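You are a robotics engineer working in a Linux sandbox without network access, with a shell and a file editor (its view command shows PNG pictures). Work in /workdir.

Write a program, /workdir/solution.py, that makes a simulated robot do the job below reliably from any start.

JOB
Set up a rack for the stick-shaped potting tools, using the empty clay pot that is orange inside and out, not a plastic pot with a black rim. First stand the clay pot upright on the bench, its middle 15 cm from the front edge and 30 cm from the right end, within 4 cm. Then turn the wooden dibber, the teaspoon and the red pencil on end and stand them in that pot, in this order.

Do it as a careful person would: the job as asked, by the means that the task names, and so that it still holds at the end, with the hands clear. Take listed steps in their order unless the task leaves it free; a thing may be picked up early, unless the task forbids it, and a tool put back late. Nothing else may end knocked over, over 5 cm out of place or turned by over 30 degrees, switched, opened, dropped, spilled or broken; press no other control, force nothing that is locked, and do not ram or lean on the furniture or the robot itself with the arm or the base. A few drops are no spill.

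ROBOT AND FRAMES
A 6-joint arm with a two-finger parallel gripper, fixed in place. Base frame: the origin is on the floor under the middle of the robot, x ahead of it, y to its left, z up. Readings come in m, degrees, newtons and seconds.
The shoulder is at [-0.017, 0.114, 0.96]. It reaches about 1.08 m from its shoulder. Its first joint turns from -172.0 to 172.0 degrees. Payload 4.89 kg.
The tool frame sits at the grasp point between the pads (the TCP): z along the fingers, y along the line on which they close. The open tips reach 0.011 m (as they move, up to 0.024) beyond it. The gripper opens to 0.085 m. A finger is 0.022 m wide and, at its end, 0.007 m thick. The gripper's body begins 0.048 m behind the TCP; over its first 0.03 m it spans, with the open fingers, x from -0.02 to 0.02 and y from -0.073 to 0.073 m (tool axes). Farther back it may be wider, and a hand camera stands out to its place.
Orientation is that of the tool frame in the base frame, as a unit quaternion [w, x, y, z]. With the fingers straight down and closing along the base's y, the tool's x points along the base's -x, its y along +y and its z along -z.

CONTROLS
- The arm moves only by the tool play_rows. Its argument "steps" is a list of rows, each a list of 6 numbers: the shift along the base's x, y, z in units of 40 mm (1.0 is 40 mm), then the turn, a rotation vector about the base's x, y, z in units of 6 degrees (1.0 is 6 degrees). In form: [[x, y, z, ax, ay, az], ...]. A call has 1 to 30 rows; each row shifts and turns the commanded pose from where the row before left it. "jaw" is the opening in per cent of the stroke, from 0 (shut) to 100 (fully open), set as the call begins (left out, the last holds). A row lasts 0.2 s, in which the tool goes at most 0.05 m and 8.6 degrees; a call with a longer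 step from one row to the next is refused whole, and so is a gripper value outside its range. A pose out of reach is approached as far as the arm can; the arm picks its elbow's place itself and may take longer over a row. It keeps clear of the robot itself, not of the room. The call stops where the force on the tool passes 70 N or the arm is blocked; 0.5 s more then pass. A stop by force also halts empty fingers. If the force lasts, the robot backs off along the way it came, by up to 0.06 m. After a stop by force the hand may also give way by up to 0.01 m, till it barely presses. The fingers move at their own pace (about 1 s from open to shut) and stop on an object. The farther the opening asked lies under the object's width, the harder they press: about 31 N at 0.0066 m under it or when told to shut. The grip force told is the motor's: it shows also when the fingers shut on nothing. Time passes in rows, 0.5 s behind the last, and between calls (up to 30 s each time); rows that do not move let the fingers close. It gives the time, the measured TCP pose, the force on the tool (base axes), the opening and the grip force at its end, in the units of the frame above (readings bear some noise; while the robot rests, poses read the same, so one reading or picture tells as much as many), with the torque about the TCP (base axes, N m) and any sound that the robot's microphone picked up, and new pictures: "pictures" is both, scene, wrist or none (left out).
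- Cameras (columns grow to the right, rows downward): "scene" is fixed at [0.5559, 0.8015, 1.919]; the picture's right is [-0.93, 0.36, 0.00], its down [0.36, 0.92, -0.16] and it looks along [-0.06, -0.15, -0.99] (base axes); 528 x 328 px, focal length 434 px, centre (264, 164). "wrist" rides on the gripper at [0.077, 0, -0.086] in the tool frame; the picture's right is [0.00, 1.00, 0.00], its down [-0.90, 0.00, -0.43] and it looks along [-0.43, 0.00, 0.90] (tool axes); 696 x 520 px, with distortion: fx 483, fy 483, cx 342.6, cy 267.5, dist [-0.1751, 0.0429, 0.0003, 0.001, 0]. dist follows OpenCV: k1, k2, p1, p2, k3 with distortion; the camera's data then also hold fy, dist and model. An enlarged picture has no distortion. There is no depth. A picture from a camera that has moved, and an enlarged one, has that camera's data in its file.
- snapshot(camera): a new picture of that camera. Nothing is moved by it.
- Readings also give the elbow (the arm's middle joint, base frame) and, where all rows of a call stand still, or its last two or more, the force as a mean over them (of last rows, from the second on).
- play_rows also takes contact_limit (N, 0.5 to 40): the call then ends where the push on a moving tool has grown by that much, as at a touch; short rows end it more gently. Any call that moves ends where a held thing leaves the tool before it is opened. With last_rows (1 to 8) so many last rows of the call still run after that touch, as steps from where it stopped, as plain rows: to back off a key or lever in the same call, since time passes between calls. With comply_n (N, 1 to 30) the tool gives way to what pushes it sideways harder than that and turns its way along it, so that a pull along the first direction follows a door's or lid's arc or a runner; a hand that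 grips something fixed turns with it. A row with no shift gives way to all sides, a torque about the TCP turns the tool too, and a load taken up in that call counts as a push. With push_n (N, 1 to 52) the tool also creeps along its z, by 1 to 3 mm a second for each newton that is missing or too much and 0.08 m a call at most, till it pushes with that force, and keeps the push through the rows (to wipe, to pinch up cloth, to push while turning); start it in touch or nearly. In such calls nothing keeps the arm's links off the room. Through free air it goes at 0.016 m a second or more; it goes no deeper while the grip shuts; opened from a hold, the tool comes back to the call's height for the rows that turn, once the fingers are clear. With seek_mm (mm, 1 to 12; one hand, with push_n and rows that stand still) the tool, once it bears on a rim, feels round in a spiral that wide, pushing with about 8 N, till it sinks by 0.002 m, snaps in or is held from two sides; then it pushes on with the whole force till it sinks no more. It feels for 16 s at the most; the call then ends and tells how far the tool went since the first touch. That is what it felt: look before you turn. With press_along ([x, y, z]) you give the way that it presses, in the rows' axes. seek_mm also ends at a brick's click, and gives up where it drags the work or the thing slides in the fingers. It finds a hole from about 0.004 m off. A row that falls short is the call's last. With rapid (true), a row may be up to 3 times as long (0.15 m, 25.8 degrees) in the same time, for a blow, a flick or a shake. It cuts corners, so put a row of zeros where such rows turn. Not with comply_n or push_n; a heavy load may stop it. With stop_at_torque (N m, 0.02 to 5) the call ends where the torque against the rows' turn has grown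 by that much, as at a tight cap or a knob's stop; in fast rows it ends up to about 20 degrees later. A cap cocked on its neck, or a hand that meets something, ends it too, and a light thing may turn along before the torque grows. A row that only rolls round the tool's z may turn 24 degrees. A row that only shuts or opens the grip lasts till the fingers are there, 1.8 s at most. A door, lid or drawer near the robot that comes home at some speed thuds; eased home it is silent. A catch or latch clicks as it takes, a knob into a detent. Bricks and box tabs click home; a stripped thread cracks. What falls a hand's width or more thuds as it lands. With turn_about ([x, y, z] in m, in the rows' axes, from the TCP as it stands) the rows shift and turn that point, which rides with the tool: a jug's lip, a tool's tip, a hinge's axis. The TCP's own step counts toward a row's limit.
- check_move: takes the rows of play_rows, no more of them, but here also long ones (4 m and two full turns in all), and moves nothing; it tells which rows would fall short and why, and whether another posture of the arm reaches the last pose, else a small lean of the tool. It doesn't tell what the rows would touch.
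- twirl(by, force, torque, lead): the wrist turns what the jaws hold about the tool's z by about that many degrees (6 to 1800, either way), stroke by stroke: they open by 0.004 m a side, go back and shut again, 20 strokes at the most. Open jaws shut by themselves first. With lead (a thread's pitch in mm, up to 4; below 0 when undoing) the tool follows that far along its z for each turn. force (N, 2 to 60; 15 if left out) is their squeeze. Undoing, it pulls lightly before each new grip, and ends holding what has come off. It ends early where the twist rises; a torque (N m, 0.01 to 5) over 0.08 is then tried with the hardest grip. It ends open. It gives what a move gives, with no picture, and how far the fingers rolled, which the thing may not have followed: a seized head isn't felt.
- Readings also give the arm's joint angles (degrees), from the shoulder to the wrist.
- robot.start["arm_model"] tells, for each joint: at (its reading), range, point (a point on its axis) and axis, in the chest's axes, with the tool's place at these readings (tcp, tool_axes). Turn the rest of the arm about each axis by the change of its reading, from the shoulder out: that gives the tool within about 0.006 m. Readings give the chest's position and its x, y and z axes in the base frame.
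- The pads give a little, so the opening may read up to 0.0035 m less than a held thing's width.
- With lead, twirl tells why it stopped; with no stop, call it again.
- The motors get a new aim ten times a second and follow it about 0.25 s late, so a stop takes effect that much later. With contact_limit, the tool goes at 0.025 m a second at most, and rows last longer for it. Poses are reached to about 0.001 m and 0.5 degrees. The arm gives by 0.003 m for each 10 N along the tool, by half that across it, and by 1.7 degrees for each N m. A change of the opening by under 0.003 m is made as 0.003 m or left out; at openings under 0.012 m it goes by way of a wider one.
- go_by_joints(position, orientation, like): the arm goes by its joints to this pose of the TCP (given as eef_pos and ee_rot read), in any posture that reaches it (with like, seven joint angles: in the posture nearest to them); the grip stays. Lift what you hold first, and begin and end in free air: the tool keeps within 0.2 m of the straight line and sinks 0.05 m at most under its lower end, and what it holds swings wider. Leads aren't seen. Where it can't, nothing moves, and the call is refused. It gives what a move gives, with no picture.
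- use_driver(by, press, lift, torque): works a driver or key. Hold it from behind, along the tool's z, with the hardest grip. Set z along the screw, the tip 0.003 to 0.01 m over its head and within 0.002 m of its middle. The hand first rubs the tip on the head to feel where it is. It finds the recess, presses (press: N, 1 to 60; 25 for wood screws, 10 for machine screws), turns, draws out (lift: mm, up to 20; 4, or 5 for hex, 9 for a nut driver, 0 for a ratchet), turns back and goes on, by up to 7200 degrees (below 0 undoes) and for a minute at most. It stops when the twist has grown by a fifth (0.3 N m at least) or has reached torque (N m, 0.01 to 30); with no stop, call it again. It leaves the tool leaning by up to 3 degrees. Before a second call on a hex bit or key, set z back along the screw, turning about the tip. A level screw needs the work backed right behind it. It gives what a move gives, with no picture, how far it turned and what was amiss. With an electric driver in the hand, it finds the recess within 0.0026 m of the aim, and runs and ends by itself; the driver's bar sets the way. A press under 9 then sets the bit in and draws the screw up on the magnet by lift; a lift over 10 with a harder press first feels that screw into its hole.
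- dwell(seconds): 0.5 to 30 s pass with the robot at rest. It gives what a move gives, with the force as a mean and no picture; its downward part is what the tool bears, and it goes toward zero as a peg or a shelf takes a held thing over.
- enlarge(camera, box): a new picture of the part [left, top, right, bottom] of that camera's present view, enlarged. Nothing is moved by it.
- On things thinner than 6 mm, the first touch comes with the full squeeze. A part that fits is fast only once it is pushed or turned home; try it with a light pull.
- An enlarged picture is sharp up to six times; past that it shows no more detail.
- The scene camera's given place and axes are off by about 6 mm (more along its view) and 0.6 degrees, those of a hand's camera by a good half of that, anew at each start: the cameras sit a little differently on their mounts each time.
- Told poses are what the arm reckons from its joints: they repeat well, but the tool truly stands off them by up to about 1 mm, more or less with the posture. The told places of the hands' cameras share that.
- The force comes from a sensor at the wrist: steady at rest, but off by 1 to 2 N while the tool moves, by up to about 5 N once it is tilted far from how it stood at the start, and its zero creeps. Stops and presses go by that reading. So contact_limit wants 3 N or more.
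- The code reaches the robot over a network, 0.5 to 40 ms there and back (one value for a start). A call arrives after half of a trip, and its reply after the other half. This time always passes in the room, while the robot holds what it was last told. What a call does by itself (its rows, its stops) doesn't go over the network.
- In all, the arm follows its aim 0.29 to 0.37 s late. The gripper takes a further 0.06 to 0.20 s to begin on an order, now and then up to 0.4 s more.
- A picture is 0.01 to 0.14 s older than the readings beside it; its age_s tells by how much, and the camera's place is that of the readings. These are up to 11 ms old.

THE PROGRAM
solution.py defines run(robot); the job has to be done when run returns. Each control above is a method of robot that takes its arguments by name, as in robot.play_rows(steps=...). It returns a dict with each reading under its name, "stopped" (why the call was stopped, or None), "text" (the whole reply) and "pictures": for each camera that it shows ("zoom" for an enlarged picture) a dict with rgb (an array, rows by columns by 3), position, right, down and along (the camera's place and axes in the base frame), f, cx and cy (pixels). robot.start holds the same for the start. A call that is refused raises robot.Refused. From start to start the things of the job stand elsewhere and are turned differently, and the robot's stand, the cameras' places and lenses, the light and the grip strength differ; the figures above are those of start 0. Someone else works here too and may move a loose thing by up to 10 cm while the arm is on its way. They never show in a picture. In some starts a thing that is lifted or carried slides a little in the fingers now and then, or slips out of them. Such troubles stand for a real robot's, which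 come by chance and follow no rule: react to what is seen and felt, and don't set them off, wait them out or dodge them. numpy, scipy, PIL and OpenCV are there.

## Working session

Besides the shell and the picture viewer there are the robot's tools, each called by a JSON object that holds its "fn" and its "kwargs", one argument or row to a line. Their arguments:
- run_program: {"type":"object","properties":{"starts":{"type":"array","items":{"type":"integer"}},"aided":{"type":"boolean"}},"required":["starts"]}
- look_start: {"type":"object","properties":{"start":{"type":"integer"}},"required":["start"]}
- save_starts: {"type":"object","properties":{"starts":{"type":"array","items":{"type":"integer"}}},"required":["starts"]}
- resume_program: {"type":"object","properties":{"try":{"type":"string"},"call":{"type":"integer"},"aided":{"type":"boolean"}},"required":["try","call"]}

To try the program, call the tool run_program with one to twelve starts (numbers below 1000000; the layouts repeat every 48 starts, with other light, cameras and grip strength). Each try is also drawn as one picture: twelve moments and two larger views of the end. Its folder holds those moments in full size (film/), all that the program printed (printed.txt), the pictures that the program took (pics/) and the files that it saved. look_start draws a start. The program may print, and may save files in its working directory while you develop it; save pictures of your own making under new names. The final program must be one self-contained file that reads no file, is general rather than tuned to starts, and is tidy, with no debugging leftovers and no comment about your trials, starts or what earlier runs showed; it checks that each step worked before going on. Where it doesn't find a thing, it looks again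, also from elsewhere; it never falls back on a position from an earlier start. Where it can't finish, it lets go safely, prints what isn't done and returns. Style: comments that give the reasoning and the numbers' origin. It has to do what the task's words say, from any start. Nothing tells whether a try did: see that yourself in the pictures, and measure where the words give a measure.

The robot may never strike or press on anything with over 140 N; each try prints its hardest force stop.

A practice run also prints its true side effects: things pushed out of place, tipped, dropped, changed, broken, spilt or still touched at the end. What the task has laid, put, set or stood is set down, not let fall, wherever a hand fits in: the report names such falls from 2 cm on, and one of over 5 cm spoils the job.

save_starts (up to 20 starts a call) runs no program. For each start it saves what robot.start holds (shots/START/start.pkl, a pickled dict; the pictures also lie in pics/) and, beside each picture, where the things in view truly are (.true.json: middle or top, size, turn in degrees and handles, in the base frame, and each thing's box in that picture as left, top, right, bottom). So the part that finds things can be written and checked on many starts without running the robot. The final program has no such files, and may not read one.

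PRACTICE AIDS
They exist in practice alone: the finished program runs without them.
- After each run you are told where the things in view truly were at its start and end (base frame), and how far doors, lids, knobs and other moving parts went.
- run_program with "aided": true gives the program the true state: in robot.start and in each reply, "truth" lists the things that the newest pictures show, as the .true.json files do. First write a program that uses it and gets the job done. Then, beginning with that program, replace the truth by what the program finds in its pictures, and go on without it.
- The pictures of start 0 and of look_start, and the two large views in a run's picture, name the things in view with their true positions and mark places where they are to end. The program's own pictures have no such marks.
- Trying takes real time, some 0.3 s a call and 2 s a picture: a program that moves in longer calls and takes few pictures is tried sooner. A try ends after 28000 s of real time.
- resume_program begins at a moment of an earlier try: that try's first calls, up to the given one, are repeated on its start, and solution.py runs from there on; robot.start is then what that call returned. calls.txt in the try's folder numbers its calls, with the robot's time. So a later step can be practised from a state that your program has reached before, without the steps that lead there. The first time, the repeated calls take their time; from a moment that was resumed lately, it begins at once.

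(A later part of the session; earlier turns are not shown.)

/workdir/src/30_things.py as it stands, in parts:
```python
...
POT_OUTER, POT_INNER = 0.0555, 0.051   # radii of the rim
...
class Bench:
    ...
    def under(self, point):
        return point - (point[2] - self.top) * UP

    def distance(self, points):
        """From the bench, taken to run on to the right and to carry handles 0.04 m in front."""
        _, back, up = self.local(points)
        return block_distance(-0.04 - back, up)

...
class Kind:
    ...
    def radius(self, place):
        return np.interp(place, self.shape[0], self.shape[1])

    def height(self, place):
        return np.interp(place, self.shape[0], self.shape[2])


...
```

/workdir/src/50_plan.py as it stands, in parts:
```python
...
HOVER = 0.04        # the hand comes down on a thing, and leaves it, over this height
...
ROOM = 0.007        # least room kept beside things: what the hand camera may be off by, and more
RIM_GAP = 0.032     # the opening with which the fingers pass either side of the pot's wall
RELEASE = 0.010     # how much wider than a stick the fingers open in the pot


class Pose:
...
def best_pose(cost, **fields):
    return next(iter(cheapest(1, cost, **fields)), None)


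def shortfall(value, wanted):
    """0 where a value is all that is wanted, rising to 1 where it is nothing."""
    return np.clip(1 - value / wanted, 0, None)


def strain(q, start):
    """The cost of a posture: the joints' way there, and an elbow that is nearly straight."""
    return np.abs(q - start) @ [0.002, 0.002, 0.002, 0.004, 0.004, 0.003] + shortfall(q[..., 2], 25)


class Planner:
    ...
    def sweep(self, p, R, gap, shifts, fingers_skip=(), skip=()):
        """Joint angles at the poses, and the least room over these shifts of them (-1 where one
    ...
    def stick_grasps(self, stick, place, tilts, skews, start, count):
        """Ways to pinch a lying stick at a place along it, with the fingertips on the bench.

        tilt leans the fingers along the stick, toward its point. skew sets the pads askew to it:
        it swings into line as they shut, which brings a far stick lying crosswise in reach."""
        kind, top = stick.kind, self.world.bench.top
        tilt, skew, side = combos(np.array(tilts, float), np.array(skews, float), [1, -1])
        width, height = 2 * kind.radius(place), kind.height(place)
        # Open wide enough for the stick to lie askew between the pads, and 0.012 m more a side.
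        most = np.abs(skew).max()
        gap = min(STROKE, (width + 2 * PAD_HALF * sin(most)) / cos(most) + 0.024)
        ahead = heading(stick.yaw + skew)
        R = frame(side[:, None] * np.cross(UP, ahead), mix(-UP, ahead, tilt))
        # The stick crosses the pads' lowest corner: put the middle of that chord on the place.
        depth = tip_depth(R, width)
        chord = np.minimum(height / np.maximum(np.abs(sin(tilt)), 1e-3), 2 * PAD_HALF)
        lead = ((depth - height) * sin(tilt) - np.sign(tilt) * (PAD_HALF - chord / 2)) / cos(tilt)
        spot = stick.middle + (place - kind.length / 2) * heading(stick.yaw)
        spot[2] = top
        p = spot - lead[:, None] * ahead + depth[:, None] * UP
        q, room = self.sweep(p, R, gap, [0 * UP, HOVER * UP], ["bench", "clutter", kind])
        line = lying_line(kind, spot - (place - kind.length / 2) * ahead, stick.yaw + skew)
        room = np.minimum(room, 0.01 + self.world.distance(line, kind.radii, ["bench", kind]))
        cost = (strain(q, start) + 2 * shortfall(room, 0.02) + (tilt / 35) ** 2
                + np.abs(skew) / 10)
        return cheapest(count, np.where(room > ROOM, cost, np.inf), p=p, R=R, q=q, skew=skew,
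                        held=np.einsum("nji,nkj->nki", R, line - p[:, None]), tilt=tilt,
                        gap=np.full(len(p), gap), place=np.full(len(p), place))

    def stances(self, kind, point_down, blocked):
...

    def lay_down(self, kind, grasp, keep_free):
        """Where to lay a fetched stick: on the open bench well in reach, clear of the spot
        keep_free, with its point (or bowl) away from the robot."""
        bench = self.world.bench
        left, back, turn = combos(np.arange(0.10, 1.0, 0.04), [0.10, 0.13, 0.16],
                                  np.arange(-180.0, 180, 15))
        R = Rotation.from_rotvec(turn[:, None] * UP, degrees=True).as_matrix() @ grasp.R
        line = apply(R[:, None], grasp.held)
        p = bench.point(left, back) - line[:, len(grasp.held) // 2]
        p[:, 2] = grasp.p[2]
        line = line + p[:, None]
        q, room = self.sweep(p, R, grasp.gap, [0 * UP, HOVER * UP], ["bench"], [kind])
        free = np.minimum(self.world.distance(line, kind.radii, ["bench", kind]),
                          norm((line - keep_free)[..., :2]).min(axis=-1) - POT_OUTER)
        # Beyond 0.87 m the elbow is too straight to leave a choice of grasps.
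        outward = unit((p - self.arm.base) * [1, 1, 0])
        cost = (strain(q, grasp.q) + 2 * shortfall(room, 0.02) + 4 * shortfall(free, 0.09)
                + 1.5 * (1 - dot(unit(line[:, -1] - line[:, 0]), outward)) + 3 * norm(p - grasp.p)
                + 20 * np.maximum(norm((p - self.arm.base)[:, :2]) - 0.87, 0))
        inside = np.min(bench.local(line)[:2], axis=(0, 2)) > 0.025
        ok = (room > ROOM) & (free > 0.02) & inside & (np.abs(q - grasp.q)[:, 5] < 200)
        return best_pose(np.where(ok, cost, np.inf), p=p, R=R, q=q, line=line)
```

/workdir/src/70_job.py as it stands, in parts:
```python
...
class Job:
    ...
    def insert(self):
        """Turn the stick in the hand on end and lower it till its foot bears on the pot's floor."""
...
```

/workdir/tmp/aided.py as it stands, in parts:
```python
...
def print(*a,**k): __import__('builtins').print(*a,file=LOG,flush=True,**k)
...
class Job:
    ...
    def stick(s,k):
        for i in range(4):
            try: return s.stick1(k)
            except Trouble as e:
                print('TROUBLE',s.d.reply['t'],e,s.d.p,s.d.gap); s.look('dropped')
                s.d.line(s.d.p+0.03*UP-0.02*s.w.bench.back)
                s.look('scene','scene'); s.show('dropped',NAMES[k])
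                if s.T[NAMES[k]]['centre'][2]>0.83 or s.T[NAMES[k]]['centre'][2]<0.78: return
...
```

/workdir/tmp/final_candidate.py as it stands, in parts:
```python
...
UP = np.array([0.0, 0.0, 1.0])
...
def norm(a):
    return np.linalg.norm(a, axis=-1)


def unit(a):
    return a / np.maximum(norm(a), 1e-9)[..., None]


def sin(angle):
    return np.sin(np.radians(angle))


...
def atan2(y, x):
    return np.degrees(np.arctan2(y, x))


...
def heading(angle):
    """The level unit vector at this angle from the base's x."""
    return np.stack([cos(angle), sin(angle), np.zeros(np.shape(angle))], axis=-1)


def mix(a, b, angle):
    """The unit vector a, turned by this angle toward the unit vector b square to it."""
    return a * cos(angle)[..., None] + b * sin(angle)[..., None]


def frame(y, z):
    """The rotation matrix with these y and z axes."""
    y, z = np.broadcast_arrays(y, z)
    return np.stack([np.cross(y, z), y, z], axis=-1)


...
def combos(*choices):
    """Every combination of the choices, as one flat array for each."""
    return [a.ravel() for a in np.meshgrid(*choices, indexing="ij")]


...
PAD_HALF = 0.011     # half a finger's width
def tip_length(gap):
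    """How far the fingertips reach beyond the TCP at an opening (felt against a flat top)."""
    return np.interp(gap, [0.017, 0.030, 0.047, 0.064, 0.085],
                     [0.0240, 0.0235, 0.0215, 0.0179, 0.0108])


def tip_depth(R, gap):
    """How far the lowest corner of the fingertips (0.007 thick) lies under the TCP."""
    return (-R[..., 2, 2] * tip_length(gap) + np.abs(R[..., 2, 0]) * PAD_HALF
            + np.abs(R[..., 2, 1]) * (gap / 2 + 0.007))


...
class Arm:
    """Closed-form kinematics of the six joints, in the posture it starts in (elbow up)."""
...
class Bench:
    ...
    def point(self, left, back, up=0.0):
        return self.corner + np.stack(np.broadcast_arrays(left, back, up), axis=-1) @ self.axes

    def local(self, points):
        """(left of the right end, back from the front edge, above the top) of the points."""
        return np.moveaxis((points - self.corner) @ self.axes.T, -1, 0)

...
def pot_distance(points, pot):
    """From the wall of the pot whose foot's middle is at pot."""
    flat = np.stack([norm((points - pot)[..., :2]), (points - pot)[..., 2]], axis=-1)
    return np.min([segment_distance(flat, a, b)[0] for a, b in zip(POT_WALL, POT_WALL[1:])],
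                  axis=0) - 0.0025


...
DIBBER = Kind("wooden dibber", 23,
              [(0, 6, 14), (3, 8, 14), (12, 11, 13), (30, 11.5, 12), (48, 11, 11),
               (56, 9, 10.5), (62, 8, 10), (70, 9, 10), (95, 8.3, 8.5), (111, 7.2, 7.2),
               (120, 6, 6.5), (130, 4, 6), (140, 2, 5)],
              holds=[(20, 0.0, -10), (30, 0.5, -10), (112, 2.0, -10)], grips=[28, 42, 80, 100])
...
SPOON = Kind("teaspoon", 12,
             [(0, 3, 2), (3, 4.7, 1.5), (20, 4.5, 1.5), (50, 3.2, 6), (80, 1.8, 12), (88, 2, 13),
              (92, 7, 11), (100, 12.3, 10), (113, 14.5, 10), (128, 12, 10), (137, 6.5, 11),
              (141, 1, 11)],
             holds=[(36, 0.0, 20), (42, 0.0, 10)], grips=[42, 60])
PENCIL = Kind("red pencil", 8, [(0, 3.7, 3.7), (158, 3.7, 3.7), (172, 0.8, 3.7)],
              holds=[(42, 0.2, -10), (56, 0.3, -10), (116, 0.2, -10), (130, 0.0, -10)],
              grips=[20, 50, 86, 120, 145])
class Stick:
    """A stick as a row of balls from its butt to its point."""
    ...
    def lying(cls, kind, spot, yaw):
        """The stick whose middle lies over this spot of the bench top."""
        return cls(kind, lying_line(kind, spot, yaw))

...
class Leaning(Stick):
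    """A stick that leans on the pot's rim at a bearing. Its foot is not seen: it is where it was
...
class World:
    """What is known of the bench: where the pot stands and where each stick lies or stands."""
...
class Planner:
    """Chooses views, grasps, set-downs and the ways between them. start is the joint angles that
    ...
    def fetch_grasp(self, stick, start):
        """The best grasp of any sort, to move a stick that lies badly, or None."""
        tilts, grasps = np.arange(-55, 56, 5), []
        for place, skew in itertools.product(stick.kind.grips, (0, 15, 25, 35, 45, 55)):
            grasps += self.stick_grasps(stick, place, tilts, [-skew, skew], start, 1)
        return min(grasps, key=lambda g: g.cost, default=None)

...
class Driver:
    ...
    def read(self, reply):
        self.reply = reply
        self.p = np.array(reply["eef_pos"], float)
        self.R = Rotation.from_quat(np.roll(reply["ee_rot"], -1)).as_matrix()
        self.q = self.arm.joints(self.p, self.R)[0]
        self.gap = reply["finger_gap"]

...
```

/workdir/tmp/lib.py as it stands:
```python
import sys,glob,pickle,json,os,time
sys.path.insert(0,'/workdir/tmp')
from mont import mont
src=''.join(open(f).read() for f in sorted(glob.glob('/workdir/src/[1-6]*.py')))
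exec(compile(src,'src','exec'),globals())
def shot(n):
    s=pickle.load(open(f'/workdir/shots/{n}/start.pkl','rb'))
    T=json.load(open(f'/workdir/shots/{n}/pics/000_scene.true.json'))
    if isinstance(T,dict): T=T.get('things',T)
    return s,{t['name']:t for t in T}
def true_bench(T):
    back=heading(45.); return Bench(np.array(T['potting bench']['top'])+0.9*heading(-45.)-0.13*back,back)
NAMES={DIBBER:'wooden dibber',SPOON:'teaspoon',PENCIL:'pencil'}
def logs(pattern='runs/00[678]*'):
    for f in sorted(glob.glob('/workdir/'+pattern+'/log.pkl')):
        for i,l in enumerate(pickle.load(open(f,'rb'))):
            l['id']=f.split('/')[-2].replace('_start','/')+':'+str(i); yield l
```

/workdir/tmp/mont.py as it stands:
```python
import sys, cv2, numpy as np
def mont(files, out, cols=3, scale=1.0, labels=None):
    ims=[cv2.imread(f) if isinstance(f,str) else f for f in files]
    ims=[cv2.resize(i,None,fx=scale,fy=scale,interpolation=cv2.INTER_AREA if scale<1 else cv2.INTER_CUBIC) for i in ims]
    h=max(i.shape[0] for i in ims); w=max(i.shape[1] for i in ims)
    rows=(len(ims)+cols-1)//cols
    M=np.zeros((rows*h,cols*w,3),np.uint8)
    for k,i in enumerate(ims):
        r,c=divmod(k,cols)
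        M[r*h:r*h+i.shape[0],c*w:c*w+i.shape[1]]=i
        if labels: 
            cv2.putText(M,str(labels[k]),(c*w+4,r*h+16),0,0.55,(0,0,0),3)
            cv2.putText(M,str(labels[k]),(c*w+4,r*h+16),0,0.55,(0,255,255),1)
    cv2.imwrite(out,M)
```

{"fn": "run_program", "kwargs": {
  "starts": [38,39,40,41,42,43,44,45,46,47]
}}

```text
start 38: the program ran to its end; ended at 211 s after 96 calls; force stops 0; side effects: none; picture: runs/024_start38/film.png
truly, at the start (base frame, m): clay pot middle [0.754, 0.704, 0.85], turned 76.0 degrees; potting bench top [0.325, 0.962, 0.8], turned -45.0 degrees; wooden dibber middle [0.59, 0.771, 0.81], turned 4.0 degrees; teaspoon middle [0.836, 0.368, 0.807], turned 64.0 degrees; pencil middle [0.359, 0.907, 0.804], turned 27.0 degrees
truly, at the end (base frame, m): clay pot middle [0.761, 0.55, 0.85], turned 83.0 degrees; potting bench top [0.325, 0.962, 0.8], turned -45.0 degrees; wooden dibber middle [0.76, 0.582, 0.876], turned -94.0 degrees; teaspoon middle [0.8, 0.547, 0.874], turned 179.0 degrees; pencil middle [0.772, 0.527, 0.875], turned 119.0 degrees; spray head middle [0.864, 0.816, 0.896], turned -45.0 degrees; pot saucer middle [0.944, 0.647, 0.812], turned -45.0 degrees; heated propagator plug middle [1.075, 0.516, 0.848], turned -45.0 degrees; plant mister middle [0.868, 0.812, 0.868], turned -45.0 degrees; cloth drawer middle [0.743, 0.63, 0.689], slid to 0.0 (shut 0.0, open 0.3); heated propagator cord middle [1.082, 0.581, 0.812]
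truly, parts that move: propagator switch turns from -12 (shut) to 12 (open) degrees: -12 at the start, -12 to -12 on the way, -12 at the end; mister trigger turns from 0 (shut) to 20 (open) degrees: -0 at the start, -0 to -0 on the way, -0 at the end; thermostat dial turns from -90 (shut) to 90 (open) degrees: -90 at the start, -90 to -90 on the way, -90 at the end; propagator lid turns from 0 (shut) to 98 (open) degrees: -0 at the start, -0 to -0 on the way, -0 at the end; mister nozzle turns from 0 (shut) to 90 (open) degrees: 90 at the start, 90 to 90 on the way, 90 at the end; cloth drawer slides from 0 (shut) to 300 (open) mm: 0 at the start, 0 to 0 on the way, 0 at the end; label drawer slides from 0 (shut) to 300 (open) mm: 0 at the start, 0 to 0 on the way, 0 at the end
Setback at 39 s: the fingers did not shut on the clay pot.
The clay pot is in its place, with the dibber, the teaspoon and the pencil in it.

start 39: the program ran to its end; ended at 229 s after 93 calls; force stops 0; side effects: none; picture: runs/024_start39/film.png
truly, at the start (base frame, m): clay pot middle [0.611, 0.638, 0.85], turned 102.0 degrees; potting bench top [0.29, 0.856, 0.8], turned -45.0 degrees; wooden dibber middle [0.426, 0.782, 0.81], turned -129.0 degrees; teaspoon middle [0.895, 0.289, 0.807], turned 17.0 degrees; pencil middle [0.446, 0.701, 0.804], turned -136.0 degrees
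truly, at the end (base frame, m): clay pot middle [0.727, 0.447, 0.85], turned 102.0 degrees; potting bench top [0.29, 0.856, 0.8], turned -45.0 degrees; wooden dibber middle [0.74, 0.446, 0.866], turned 172.0 degrees; teaspoon middle [0.724, 0.486, 0.874], turned -84.0 degrees; pencil middle [0.69, 0.469, 0.89], turned 150.0 degrees; spray head middle [0.828, 0.71, 0.896], turned -45.0 degrees; pot saucer middle [0.908, 0.541, 0.812], turned -45.0 degrees; mister nozzle middle [0.796, 0.743, 0.974], turned to 90.0 degrees (shut 0.0, open 90.0); heated propagator plug middle [1.039, 0.411, 0.848], turned -45.0 degrees; plant mister middle [0.833, 0.706, 0.868], turned -45.0 degrees; heated propagator cord middle [1.047, 0.475, 0.812]; cloth drawer middle [0.708, 0.524, 0.689], slid to 0.0 (shut 0.0, open 0.3); thermostat dial middle [1.066, 0.593, 0.842], turned to -90.0 degrees (shut -90.0, open 90.0)
truly, parts that move: mister nozzle turns from 0 (shut) to 90 (open) degrees: 90 at the start, 90 to 90 on the way, 90 at the end; cloth drawer slides from 0 (shut) to 300 (open) mm: 0 at the start, 0 to 0 on the way, 0 at the end; propagator switch turns from -12 (shut) to 12 (open) degrees: -12 at the start, -12 to -12 on the way, -12 at the end; thermostat dial turns from -90 (shut) to 90 (open) degrees: -90 at the start, -90 to -90 on the way, -90 at the end; label drawer slides from 0 (shut) to 300 (open) mm: 0 at the start, 0 to 0 on the way, 0 at the end
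Setback at 173 s: stopped in row 6: the held thing left the tool; the commanded pose is now the measured one.
The clay pot is in its place, with the dibber, the teaspoon and the pencil in it.

start 40: the program ran to its end; ended at 430 s after 198 calls; force stops 0; side effects: none; picture: runs/024_start40/film.png
truly, at the start (base frame, m): clay pot middle [0.547, 0.766, 0.85], turned -167.0 degrees; potting bench top [0.325, 0.962, 0.8], turned -45.0 degrees; wooden dibber middle [0.439, 0.924, 0.81], turned 174.0 degrees; teaspoon middle [0.938, 0.413, 0.807], turned 144.0 degrees; pencil middle [0.637, 0.595, 0.804], turned 59.0 degrees
truly, at the end (base frame, m): clay pot middle [0.765, 0.545, 0.85], turned -163.0 degrees; potting bench top [0.325, 0.962, 0.8], turned -45.0 degrees; wooden dibber middle [0.784, 0.521, 0.875], turned 147.0 degrees; teaspoon middle [0.789, 0.569, 0.871], turned 174.0 degrees; pencil middle [0.756, 0.569, 0.875], turned -83.0 degrees; spray head middle [0.864, 0.816, 0.896], turned -45.0 degrees; mister nozzle middle [0.832, 0.849, 0.974], turned to 90.0 degrees (shut 0.0, open 90.0); mister trigger middle [0.837, 0.843, 0.933], turned to -0.0 degrees (shut 0.0, open 20.0)
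truly, parts that move: mister nozzle turns from 0 (shut) to 90 (open) degrees: 90 at the start, 90 to 90 on the way, 90 at the end; mister trigger turns from 0 (shut) to 20 (open) degrees: -0 at the start, -0 to -0 on the way, -0 at the end; cloth drawer slides from 0 (shut) to 300 (open) mm: 0 at the start, 0 to 0 on the way, 0 at the end; propagator switch turns from -12 (shut) to 12 (open) degrees: -12 at the start, -12 to -12 on the way, -12 at the end; label drawer slides from 0 (shut) to 300 (open) mm: 0 at the start, 0 to 0 on the way, 0 at the end; thermostat dial turns from -90 (shut) to 90 (open) degrees: -90 at the start, -90 to -90 on the way, -90 at the end
Setback at 142 s: the wooden dibber is not where it was.
Setback at 269 s: the teaspoon is not where it was.
The teaspoon is not made out in the pot, but has not fallen beside it.
The teaspoon is not made out in the pot, but has not fallen beside it.
The clay pot is in its place, with the dibber, the teaspoon and the pencil in it.

start 41: the program ran to its end; ended at 228 s after 98 calls; force stops 0; side effects: none; picture: runs/024_start41/film.png
truly, at the start (base frame, m): clay pot middle [0.63, 0.639, 0.85], turned -126.0 degrees; potting bench top [0.29, 0.926, 0.8], turned -45.0 degrees; wooden dibber middle [0.239, 0.898, 0.81], turned 85.0 degrees; teaspoon middle [0.793, 0.344, 0.807], turned -16.0 degrees; pencil middle [0.464, 0.653, 0.804], turned 70.0 degrees
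truly, at the end (base frame, m): clay pot middle [0.729, 0.514, 0.85], turned -126.0 degrees; potting bench top [0.29, 0.926, 0.8], turned -45.0 degrees; wooden dibber middle [0.756, 0.499, 0.875], turned 159.0 degrees; teaspoon middle [0.735, 0.552, 0.874], turned -109.0 degrees; pencil middle [0.698, 0.543, 0.89], turned -50.0 degrees; spray head middle [0.829, 0.781, 0.896], turned -45.0 degrees; pot saucer middle [0.909, 0.612, 0.812], turned -45.0 degrees; mister nozzle middle [0.796, 0.813, 0.974], turned to 90.0 degrees (shut 0.0, open 90.0); heated propagator plug middle [1.039, 0.481, 0.848], turned -45.0 degrees; plant mister middle [0.833, 0.776, 0.868], turned -45.0 degrees; heated propagator cord middle [1.047, 0.546, 0.812]
truly, parts that move: mister nozzle turns from 0 (shut) to 90 (open) degrees: 90 at the start, 90 to 90 on the way, 90 at the end; propagator switch turns from -12 (shut) to 12 (open) degrees: -12 at the start, -12 to -12 on the way, -12 at the end; label drawer slides from 0 (shut) to 300 (open) mm: 0 at the start, 0 to 0 on the way, 0 at the end; cloth drawer slides from 0 (shut) to 300 (open) mm: 0 at the start, 0 to 0 on the way, 0 at the end
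Setback at 79 s: stopped in row 8: the held thing left the tool; the commanded pose is now the measured one.
The clay pot is in its place, with the dibber, the teaspoon and the pencil in it.

start 42: the program ran to its end; ended at 349 s after 239 calls; force stops 0; side effects: none; picture: runs/024_start42/film.png
truly, at the start (base frame, m): clay pot middle [0.65, 0.575, 0.85], turned -118.0 degrees; potting bench top [0.254, 0.891, 0.8], turned -45.0 degrees; wooden dibber middle [0.156, 0.874, 0.81], turned 18.0 degrees; teaspoon middle [0.783, 0.389, 0.807], turned 17.0 degrees; pencil middle [0.38, 0.621, 0.804], turned 138.0 degrees
truly, at the end (base frame, m): clay pot middle [0.691, 0.479, 0.85], turned -117.0 degrees; potting bench top [0.254, 0.891, 0.8], turned -45.0 degrees; wooden dibber middle [0.676, 0.507, 0.875], turned -70.0 degrees; teaspoon middle [0.719, 0.43, 0.807], turned 7.0 degrees; pencil middle [0.38, 0.621, 0.804], turned 138.0 degrees; pot saucer middle [0.873, 0.577, 0.812], turned -45.0 degrees; spray head middle [0.793, 0.746, 0.896], turned -45.0 degrees; mister nozzle middle [0.761, 0.778, 0.974], turned to 90.0 degrees (shut 0.0, open 90.0); mister trigger middle [0.766, 0.773, 0.933], turned to -0.0 degrees (shut 0.0, open 20.0); cloth drawer middle [0.672, 0.56, 0.689], slid to 0.0 (shut 0.0, open 0.3); plant mister middle [0.797, 0.741, 0.868], turned -45.0 degrees; heated propagator cord middle [1.011, 0.511, 0.812]
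truly, parts that move: mister nozzle turns from 0 (shut) to 90 (open) degrees: 90 at the start, 90 to 90 on the way, 90 at the end; mister trigger turns from 0 (shut) to 20 (open) degrees: -0 at the start, -0 to -0 on the way, -0 at the end; cloth drawer slides from 0 (shut) to 300 (open) mm: 0 at the start, 0 to 0 on the way, 0 at the end; thermostat dial turns from -90 (shut) to 90 (open) degrees: -90 at the start, -90 to -90 on the way, -90 at the end; label drawer slides from 0 (shut) to 300 (open) mm: 0 at the start, 0 to 0 on the way, 0 at the end; propagator lid turns from 0 (shut) to 98 (open) degrees: -0 at the start, -0 to -0 on the way, -0 at the end
Setback at 151 s: the teaspoon is not where it was.
Setback at 161 s: the teaspoon cannot be reached.
Setback at 164 s: the teaspoon cannot be reached.
Setback at 213 s: the teaspoon cannot be reached.
Setback at 218 s: the teaspoon cannot be reached.
Setback at 222 s: the teaspoon cannot be reached.
Setback at 226 s: the teaspoon cannot be reached.
Setback at 230 s: the teaspoon cannot be reached.
Setback at 234 s: the teaspoon cannot be reached.
Setback at 238 s: the teaspoon cannot be reached.
Setback at 246 s: the teaspoon cannot be reached.
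Setback at 255 s: the teaspoon cannot be reached.
Setback at 259 s: the teaspoon cannot be reached.
Setback at 268 s: the teaspoon cannot be reached.
Setback at 270 s: the teaspoon would not go into the pot (the teaspoon cannot be reached).
Setback at 274 s: the teaspoon cannot be reached.
Setback at 278 s: the teaspoon cannot be reached.
Setback at 282 s: the teaspoon cannot be reached.
Setback at 286 s: the teaspoon cannot be reached.
Setback at 289 s: the teaspoon cannot be reached.
Setback at 293 s: the teaspoon cannot be reached.
Setback at 297 s: the teaspoon cannot be reached.
Setback at 306 s: the teaspoon cannot be reached.
Setback at 314 s: the teaspoon cannot be reached.
Setback at 318 s: the teaspoon cannot be reached.
Setback at 326 s: the teaspoon cannot be reached.
Setback at 330 s: the teaspoon cannot be reached.
Setback at 339 s: the teaspoon cannot be reached.
Setback at 342 s: the teaspoon cannot be reached.
Setback at 345 s: the teaspoon would not go into the pot (the teaspoon cannot be reached).
Stopped because the teaspoon would not go into the pot (the teaspoon cannot be reached). Not done: stand the teaspoon in the pot; stand the red pencil in the pot; see that it all holds

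start 43: the program ran to its end; ended at 369 s after 163 calls; force stops 0; side effects: none; picture: runs/024_start43/film.png
truly, at the start (base frame, m): clay pot middle [0.478, 0.853, 0.85], turned 97.0 degrees; potting bench top [0.29, 0.926, 0.8], turned -45.0 degrees; wooden dibber middle [0.203, 1.004, 0.81], turned 180.0 degrees; teaspoon middle [0.88, 0.414, 0.807], turned -79.0 degrees; pencil middle [0.306, 0.909, 0.804], turned -87.0 degrees
truly, at the end (base frame, m): clay pot middle [0.72, 0.507, 0.85], turned 106.0 degrees; potting bench top [0.29, 0.926, 0.8], turned -45.0 degrees; wooden dibber middle [0.73, 0.502, 0.865], turned 152.0 degrees; teaspoon middle [0.735, 0.542, 0.874], turned -112.0 degrees; pencil middle [0.697, 0.543, 0.89], turned -64.0 degrees; spray head middle [0.829, 0.781, 0.896], turned -45.0 degrees; pot saucer middle [0.909, 0.612, 0.812], turned -45.0 degrees; heated propagator plug middle [1.039, 0.481, 0.848], turned -45.0 degrees; plant mister middle [0.833, 0.776, 0.868], turned -45.0 degrees; cloth drawer middle [0.708, 0.595, 0.689], slid to 0.0 (shut 0.0, open 0.3); heated propagator cord middle [1.047, 0.546, 0.812]
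truly, parts that move: cloth drawer slides from 0 (shut) to 300 (open) mm: 0 at the start, 0 to 0 on the way, 0 at the end; label drawer slides from 0 (shut) to 300 (open) mm: 0 at the start, 0 to 0 on the way, 0 at the end; left vent slider slides from 0 (shut) to 10 (open) mm: 0 at the start, 0 to 0 on the way, 0 at the end; propagator lid turns from 0 (shut) to 98 (open) degrees: -0 at the start, -0 to -0 on the way, -0 at the end; mister trigger turns from 0 (shut) to 20 (open) degrees: -0 at the start, -0 to -0 on the way, -0 at the end
Setback at 208 s: stopped in row 10: the held thing left the tool; the commanded pose is now the measured one.
Setback at 315 s: stopped in row 29: the held thing left the tool; the commanded pose is now the measured one.
The clay pot is in its place, with the dibber, the teaspoon and the pencil in it.

start 44: the program ran to its end; ended at 252 s after 111 calls; force stops 0; side effects: none; picture: runs/024_start44/film.png
truly, at the start (base frame, m): clay pot middle [0.687, 0.716, 0.85], turned -108.0 degrees; potting bench top [0.361, 0.926, 0.8], turned -45.0 degrees; wooden dibber middle [0.363, 0.906, 0.81], turned -156.0 degrees; teaspoon middle [0.956, 0.324, 0.807], turned -92.0 degrees; pencil middle [0.487, 0.797, 0.804], turned 120.0 degrees
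truly, at the end (base frame, m): clay pot middle [0.794, 0.517, 0.85], turned -108.0 degrees; potting bench top [0.361, 0.926, 0.8], turned -45.0 degrees; wooden dibber middle [0.787, 0.549, 0.875], turned 105.0 degrees; teaspoon middle [0.831, 0.53, 0.874], turned -156.0 degrees; pencil middle [0.831, 0.495, 0.889], turned 141.0 degrees; spray head middle [0.899, 0.781, 0.896], turned -45.0 degrees; pot saucer middle [0.979, 0.612, 0.812], turned -45.0 degrees; plant mister middle [0.904, 0.776, 0.868], turned -45.0 degrees; cloth drawer middle [0.779, 0.595, 0.689], slid to 0.0 (shut 0.0, open 0.3); heated propagator plug middle [1.11, 0.481, 0.848], turned -45.0 degrees; heated propagator cord middle [1.117, 0.546, 0.812]; duster middle [0.732, 0.644, 0.666], its own corners [[0.588, 0.637, 0.666], [0.733, 0.503, 0.667], [0.868, 0.649, 0.667], [0.723, 0.782, 0.667]], 100% lying open
truly, parts that move: thermostat dial turns from -90 (shut) to 90 (open) degrees: -90 at the start, -90 to -90 on the way, -90 at the end; cloth drawer slides from 0 (shut) to 300 (open) mm: 0 at the start, 0 to 0 on the way, 0 at the end
The clay pot is in its place, with the dibber, the teaspoon and the pencil in it.

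start 45: the program ran to its end; ended at 225 s after 105 calls; force stops 0; side effects: none; picture: runs/024_start45/film.png
truly, at the start (base frame, m): clay pot middle [0.708, 0.649, 0.85], turned -129.0 degrees; potting bench top [0.325, 0.962, 0.8], turned -45.0 degrees; wooden dibber middle [0.564, 0.718, 0.81], turned -134.0 degrees; teaspoon middle [0.884, 0.415, 0.807], turned -127.0 degrees; pencil middle [0.485, 0.865, 0.804], turned 164.0 degrees
truly, at the end (base frame, m): clay pot middle [0.763, 0.549, 0.85], turned -125.0 degrees; potting bench top [0.325, 0.962, 0.8], turned -45.0 degrees; wooden dibber middle [0.787, 0.565, 0.874], turned -152.0 degrees; teaspoon middle [0.743, 0.582, 0.874], turned -60.0 degrees; pencil middle [0.721, 0.559, 0.89], turned 165.0 degrees; spray head middle [0.864, 0.816, 0.896], turned -45.0 degrees; pot saucer middle [0.944, 0.647, 0.812], turned -45.0 degrees; mister nozzle middle [0.831, 0.849, 0.974], turned to 90.0 degrees (shut 0.0, open 90.0); mister trigger middle [0.837, 0.843, 0.933], turned to -0.0 degrees (shut 0.0, open 20.0); heated propagator plug middle [1.075, 0.517, 0.848], turned -45.0 degrees; plant mister middle [0.868, 0.812, 0.868], turned -45.0 degrees; cloth drawer middle [0.743, 0.63, 0.689], slid to 0.0 (shut 0.0, open 0.3); heated propagator cord middle [1.082, 0.581, 0.812]
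truly, parts that move: mister nozzle turns from 0 (shut) to 90 (open) degrees: 90 at the start, 90 to 90 on the way, 90 at the end; mister trigger turns from 0 (shut) to 20 (open) degrees: -0 at the start, -0 to -0 on the way, -0 at the end; cloth drawer slides from 0 (shut) to 300 (open) mm: 0 at the start, 0 to 0 on the way, 0 at the end; label drawer slides from 0 (shut) to 300 (open) mm: 0 at the start, 0 to 0 on the way, 0 at the end; propagator switch turns from -12 (shut) to 12 (open) degrees: -12 at the start, -12 to -12 on the way, -12 at the end; thermostat dial turns from -90 (shut) to 90 (open) degrees: -90 at the start, -90 to -90 on the way, -90 at the end
Setback at 102 s: the teaspoon is not where it was.
The clay pot is in its place, with the dibber, the teaspoon and the pencil in it.

start 46: the program ran to its end; ended at 306 s after 136 calls; force stops 0; side effects: none; picture: runs/024_start46/film.png
truly, at the start (base frame, m): clay pot middle [0.668, 0.721, 0.85], turned 149.0 degrees; potting bench top [0.325, 0.962, 0.8], turned -45.0 degrees; wooden dibber middle [0.238, 1.011, 0.81], turned 42.0 degrees; teaspoon middle [0.938, 0.383, 0.807], turned 125.0 degrees; pencil middle [0.461, 0.829, 0.804], turned 34.0 degrees
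truly, at the end (base frame, m): clay pot middle [0.763, 0.55, 0.85], turned 150.0 degrees; potting bench top [0.325, 0.962, 0.8], turned -45.0 degrees; wooden dibber middle [0.755, 0.582, 0.877], turned -76.0 degrees; teaspoon middle [0.799, 0.565, 0.874], turned -150.0 degrees; pencil middle [0.799, 0.528, 0.889], turned 152.0 degrees; spray head middle [0.864, 0.816, 0.896], turned -45.0 degrees; pot saucer middle [0.944, 0.647, 0.812], turned -45.0 degrees; plant mister middle [0.868, 0.812, 0.868], turned -45.0 degrees; heated propagator plug middle [1.075, 0.516, 0.848], turned -45.0 degrees; plant label middle [0.668, 0.881, 0.804], turned -35.0 degrees; propagator switch middle [0.943, 0.859, 0.834], turned to -12.0 degrees (shut -12.0, open 12.0); heated propagator cord middle [1.082, 0.581, 0.812]
truly, parts that move: propagator switch turns from -12 (shut) to 12 (open) degrees: -12 at the start, -12 to -12 on the way, -12 at the end; cloth drawer slides from 0 (shut) to 300 (open) mm: 0 at the start, 0 to 0 on the way, 0 at the end
Setback at 75 s: stopped in row 8: the held thing left the tool; the commanded pose is now the measured one.
Setback at 227 s: stopped in row 16: the held thing left the tool; the commanded pose is now the measured one.
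Setback at 252 s: stopped in row 6: the held thing left the tool; the commanded pose is now the measured one.
The clay pot is in its place, with the dibber, the teaspoon and the pencil in it.

start 47: the program ran to its end; ended at 203 s after 85 calls; force stops 0; side effects: none; picture: runs/024_start47/film.png
truly, at the start (base frame, m): clay pot middle [0.791, 0.598, 0.85], turned 39.0 degrees; potting bench top [0.361, 0.926, 0.8], turned -45.0 degrees; wooden dibber middle [0.379, 0.96, 0.81], turned 89.0 degrees; teaspoon middle [0.902, 0.452, 0.807], turned 68.0 degrees; pencil middle [0.325, 0.826, 0.804], turned 146.0 degrees
truly, at the end (base frame, m): clay pot middle [0.793, 0.515, 0.85], turned 45.0 degrees; potting bench top [0.361, 0.926, 0.8], turned -45.0 degrees; wooden dibber middle [0.818, 0.5, 0.874], turned 143.0 degrees; teaspoon middle [0.807, 0.552, 0.873], turned -119.0 degrees; pencil middle [0.767, 0.55, 0.889], turned -66.0 degrees; spray head middle [0.899, 0.781, 0.896], turned -45.0 degrees; mister nozzle middle [0.867, 0.813, 0.974], turned to 90.0 degrees (shut 0.0, open 90.0); mister trigger middle [0.872, 0.808, 0.933], turned to -0.0 degrees (shut 0.0, open 20.0); pot saucer middle [0.979, 0.612, 0.812], turned -45.0 degrees; plant mister middle [0.904, 0.776, 0.868], turned -45.0 degrees; cloth drawer middle [0.779, 0.595, 0.689], slid to 0.0 (shut 0.0, open 0.3); plant label middle [0.703, 0.845, 0.804], turned -35.0 degrees; heated propagator plug middle [1.11, 0.481, 0.848], turned -45.0 degrees
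truly, parts that move: mister nozzle turns from 0 (shut) to 90 (open) degrees: 90 at the start, 90 to 90 on the way, 90 at the end; mister trigger turns from 0 (shut) to 20 (open) degrees: -0 at the start, -0 to -0 on the way, -0 at the end; cloth drawer slides from 0 (shut) to 300 (open) mm: 0 at the start, 0 to 0 on the way, 0 at the end; propagator switch turns from -12 (shut) to 12 (open) degrees: -12 at the start, -12 to -12 on the way, -12 at the end; thermostat dial turns from -90 (shut) to 90 (open) degrees: -90 at the start, -90 to -90 on the way, -90 at the end; label drawer slides from 0 (shut) to 300 (open) mm: 0 at the start, 0 to 0 on the way, 0 at the end
The clay pot is in its place, with the dibber, the teaspoon and the pencil in it.
```

View /workdir/runs/024_start42/film.png

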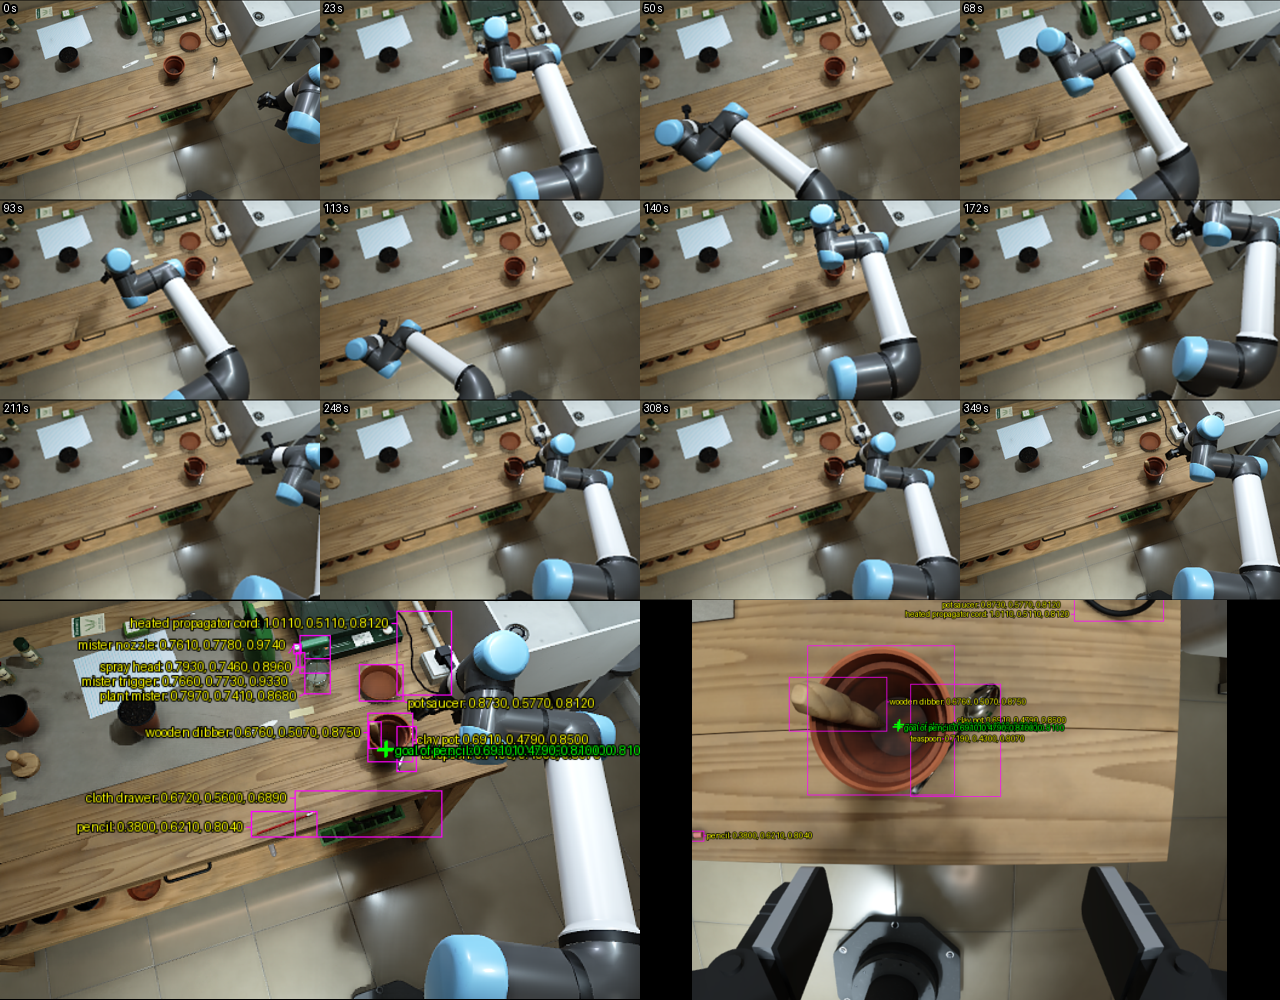

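```bash
cd /workdir; nproc; cat > tmp/t23.py <<'E'
import sys; sys.path.insert(0,'tmp')
from lib import *
import multiprocessing as mp
def case(i):
    rng=np.random.default_rng(i); s,T=shot(i%32); arm=Arm(s); w=World(true_bench(T)); P=Planner(arm,w); w.pot=w.bench.point(.3,.15)
    k=(DIBBER,SPOON,PENCIL)[i%3]
    if k is not DIBBER: w.sticks[DIBBER]=Leaning(DIBBER,w.pot,rng.choice([320,100])+rng.uniform(-20,20),True)
    if k is PENCIL: w.sticks[SPOON]=Leaning(SPOON,w.pot,rng.uniform(0,60),True)
    while True:
        spot=w.pot+np.sqrt(rng.uniform(.03**2,.13**2))*heading(rng.uniform(0,360)); st=Stick.lying(k,spot,rng.uniform(0,360))
        if (pot_distance(st.line,w.pot)-k.radii).min()>0.001 and w.bench.local(st.line)[1].min()>0 and w.bench.local(st.line)[1].max()<.29: break
    w.sticks[k]=st
    return P,k,st
def one(i):
    P,k,st=case(i); q=np.array([35,40,70,110,90,0.])
    g=P.fetch_grasp(st,q); old=k.grips
    k.grips=np.array({DIBBER:[12,120],SPOON:[78,113],PENCIL:[8,155]}[k])/1000
    g2=g or P.fetch_grasp(st,q); k.grips=old
    return str(k),g is not None,g2 is not None,float((pot_distance(st.line+.09*UP,P.world.pot)-k.radii).min()),float(norm((st.middle-P.world.pot)[:2]))
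if __name__=='__main__':
    with mp.Pool(4) as M: R=M.map(one,range(450))
    for n in sorted({r[0] for r in R}):
        r=[x for x in R if x[0]==n]
        for lo,hi in((0,.07),(.07,.10),(.10,.14)):
            x=[y for y in r if lo<=y[4]<hi]; print(n,lo,hi,len(x),'now',sum(y[1] for y in x),'more places',sum(y[2] for y in x))
E
time python3 tmp/t23.py
```

```text
2
red pencil 0 0.07 29 now 25 more places 26
red pencil 0.07 0.1 55 now 53 more places 54
red pencil 0.1 0.14 66 now 61 more places 62
teaspoon 0 0.07 18 now 3 more places 7
teaspoon 0.07 0.1 50 now 30 more places 41
teaspoon 0.1 0.14 82 now 80 more places 80
wooden dibber 0 0.07 14 now 7 more places 12
wooden dibber 0.07 0.1 46 now 39 more places 40
wooden dibber 0.1 0.14 90 now 86 more places 86
real	0m34.012s
user	1m5.939s
sys	0m0.305s
```

```bash
cd /workdir; python3 - <<'E'
def edit(f,*pairs):
    s=open('src/'+f).read()
    for a,b in pairs:
        assert s.count(a)==1,(f,a,s.count(a))
        s=s.replace(a,b)
    open('src/'+f,'w').write(s)
edit('50_plan.py',
("""RELEASE = 0.010     # how much wider than a stick the fingers open in the pot
""","""RELEASE = 0.010     # how much wider than a stick the fingers open in the pot
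SHOVE = 0.06        # how far a stick is pushed; by then it has turned off the fingertips
"""),
("""        q, room = self.sweep(p, R, gap, [0 * UP, HOVER * UP], ["bench", "clutter", kind])
        line = lying_line""","""        # From under the pot's overhanging collar, a stick is drawn out as it is lifted.
        off = min((stick.line - self.world.pot) * [1, 1, 0], key=norm)
        lift = HOVER * UP + max(POT_OUTER + 0.025 - norm(off), 0.0) * unit(off)
        q, room = self.sweep(p, R, gap, [0 * UP, HOVER * UP, lift], ["bench", "clutter", kind])
        line = lying_line"""),
("""                        gap=np.full(len(p), gap), place=np.full(len(p), place))
""","""                        gap=np.full(len(p), gap), place=np.full(len(p), place), p_up=p + lift)
"""),
("""    def lay_down(self""",'''    def shove(self, stick, place, way, start):
        """The best pose from which the shut fingertips push a stick sideways at a place along it,
        in this way, or None. Leaning, they reach under the pot's collar."""
        kind, skip = stick.kind, ["bench", "clutter"]
        lean, bearing, spin, behind = combos(np.array([1.0, 12, 24, 36]), np.arange(0.0, 360, 30),
                                             np.arange(0.0, 360, 30), [0.017, 0.025, 0.033])
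        z = -mix(UP, heading(bearing), lean)
        R = frame(unit(np.cross(z, heading(spin))), z)
        spot = self.world.bench.under(stick.middle) + (place - kind.length / 2) * heading(stick.yaw)
        p = spot - (kind.radius(place) + behind)[:, None] * way - tip_length(0.0) * z
        p[:, 2] = spot[2] + tip_depth(R, 0.0)
        # The hand comes down along its fingers, beside the stick, and rises where the push ends.
        q, room = self.sweep(p, R, 0.0, [0 * UP, -HOVER / 2 * z, -HOVER * z], skip)
        push = (behind + SHOVE - PAD_HALF)[:, None] * way
        live = room > ROOM
        shifts = [push[live] / 2, push[live], push[live] + HOVER * UP]
        room[live] = np.minimum(room[live], self.sweep(p[live], R[live], 0.0, shifts,
                                                       ["bench", kind])[1])
        cost = strain(q, start) + 2 * shortfall(room, 0.02) + (lean / 35) ** 2
        return best_pose(np.where(room > ROOM, cost, np.inf), p=p, R=R, q=q, push=push)

    def free(self, stick, start):
        """The best shove for a stick that lies where no grasp fits, or None: one after which it
        can be grasped, or else the one that gets it farthest from the pot."""
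        kind, shoves = stick.kind, []
        places = kind.places[2:-1:2]
        for place, side in itertools.product(places[kind.height(places) > 0.0035], (90, -90)):
            pushed = stick.pushed(place, side, SHOVE)
            if (self.world.distance(pushed.line, kind.radii, ["bench", kind]) < 0
                    or self.world.bench.local(pushed.middle)[:2].min() < 0.04):
                continue
            shove = self.shove(stick, place, heading(stick.yaw + side), start)
            if shove is not None:
                grasp = self.fetch_grasp(pushed, start)
                shove.cost += (grasp.cost if grasp else 20) - 100 * norm(pushed.middle - self.world.pot)
                shove.pushed = pushed
                shoves.append(shove)
        return min(shoves, key=lambda shove: shove.cost, default=None)

    def lay_down(self'''),
)
edit('30_things.py',
("""    def distance(self, points):
        gap, share""",'''    def pushed(self, place, side, length):
        """The lying stick after a push of this length at a place along it, to a side (+-90). Pushed
        at its end, a rod that bears evenly turns about a point 0.2 of its length past its middle;
        in general the push's lever times that distance is 0.1 of the length squared."""
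        lever, spread = place - self.kind.length / 2, 0.1 * self.kind.length ** 2
        share = length / (lever ** 2 + spread)
        spot = self.middle - self.kind.height(self.kind.length / 2) * UP
        return Stick.lying(self.kind, spot + share * spread * heading(self.yaw + side),
                           self.yaw + atan2(share * lever * sin(side), 1.0))

    def distance(self, points):
        gap, share'''),
)
E
cat > tmp/t24.py <<'E'
import sys; sys.path.insert(0,'tmp')
from t23 import *
def one(i):
    P,k,st=case(i); q=np.array([35,40,70,110,90,0.]); t0=time.process_time(); st0=st
    for n in range(5):
        if P.fetch_grasp(st,q): break
        s=P.free(st,q)
        if s is None: n=-1-n; break
        st=P.world.sticks[k]=s.pushed
    else: n=9
    l=P.world.bench.local(st0.middle)
    return str(k),n,i,round(time.process_time()-t0,1),np.round(l[:2]-[.3,.15],3).tolist(),round(float(st0.yaw-45))
if __name__=='__main__':
    from collections import Counter
    with mp.Pool(2) as M: R=M.map(one,range(450))
    print(sorted(Counter(r[:2] for r in R).items())); print(max(r[3] for r in R))
    for r in R:
        if r[1]<0 or r[1]>2: print(r)
E
time python3 tmp/t24.py
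```

```text
[(('red pencil', -2), 1), (('red pencil', -1), 7), (('red pencil', 0), 135), (('red pencil', 1), 7), (('teaspoon', -3), 2), (('teaspoon', -2), 3), (('teaspoon', -1), 18), (('teaspoon', 0), 113), (('teaspoon', 1), 11), (('teaspoon', 2), 2), (('teaspoon', 4), 1), (('wooden dibber', -1), 12), (('wooden dibber', 0), 131), (('wooden dibber', 1), 7)]
2.2
('teaspoon', 4, 1, 1.8, [-0.057, 0.081], -134)
('wooden dibber', -1, 3, 0.2, [-0.019, 0.099], 111)
('wooden dibber', -1, 6, 0.5, [-0.063, 0.054], -177)
('teaspoon', -1, 16, 0.4, [0.048, 0.008], -181)
('teaspoon', -1, 19, 0.1, [-0.029, 0.067], 67)
('wooden dibber', -1, 21, 0.3, [-0.007, 0.087], -60)
('teaspoon', -3, 25, 1.3, [-0.047, 0.042], -122)
('red pencil', -1, 29, 0.5, [0.002, 0.072], -38)
('teaspoon', -1, 49, 0.1, [-0.008, 0.095], -84)
('wooden dibber', -1, 54, 0.2, [-0.024, 0.098], 119)
('teaspoon', -3, 55, 1.0, [0.041, 0.052], 132)
('teaspoon', -1, 64, 0.1, [-0.04, 0.084], -100)
('red pencil', -1, 65, 0.7, [-0.062, 0.027], -191)
('teaspoon', -1, 73, 0.3, [-0.056, 0.046], 34)
('red pencil', -1, 77, 0.3, [-0.025, 0.114], 90)
('teaspoon', -1, 79, 0.2, [-0.053, 0.116], -90)
('teaspoon', -1, 88, 0.2, [0.016, 0.051], 68)
('teaspoon', -1, 106, 0.3, [0.053, 0.017], 24)
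('wooden dibber', -1, 108, 0.4, [0.053, 0.06], -18)
('wooden dibber', -1, 111, 0.3, [0.016, 0.056], -223)
('teaspoon', -1, 118, 0.4, [0.039, 0.062], -214)
('teaspoon', -1, 124, 0.3, [-0.044, 0.039], 48)
('wooden dibber', -1, 144, 0.1, [-0.046, 0.107], 63)
('teaspoon', -2, 157, 1.6, [0.036, 0.077], 74)
('teaspoon', -1, 169, 0.2, [-0.016, 0.108], -77)
('wooden dibber', -1, 180, 0.3, [0.021, 0.061], -215)
('wooden dibber', -1, 192, 0.1, [-0.017, 0.098], 80)
('red pencil', -1, 218, 0.4, [-0.001, 0.065], -143)
('teaspoon', -2, 235, 0.7, [-0.007, 0.044], -83)
('teaspoon', -1, 250, 0.4, [0.027, 0.037], -37)
('wooden dibber', -1, 276, 0.1, [-0.047, 0.109], 64)
('wooden dibber', -1, 297, 0.3, [0.008, 0.075], -35)
('teaspoon', -1, 301, 0.3, [-0.074, 0.063], -167)
('teaspoon', -1, 304, 0.1, [-0.042, 0.068], 51)
('red pencil', -2, 311, 0.7, [-0.007, 0.075], 68)
('teaspoon', -1, 322, 0.3, [0.055, 0.048], -197)
('teaspoon', -1, 343, 0.1, [-0.013, 0.07], 66)
('teaspoon', -2, 346, 0.6, [-0.003, 0.046], 66)
('red pencil', -1, 365, 0.3, [-0.012, 0.11], -88)
('teaspoon', -1, 370, 0.4, [0.048, 0.064], -42)
('wooden dibber', -1, 372, 0.2, [-0.019, 0.082], -74)
('red pencil', -1, 377, 0.6, [0.036, 0.055], -200)
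('teaspoon', -1, 388, 0.1, [-0.024, 0.072], 22)
('red pencil', -1, 437, 0.4, [-0.009, 0.125], 89)
real	0m59.307s
user	1m51.988s
sys	0m0.809s
```

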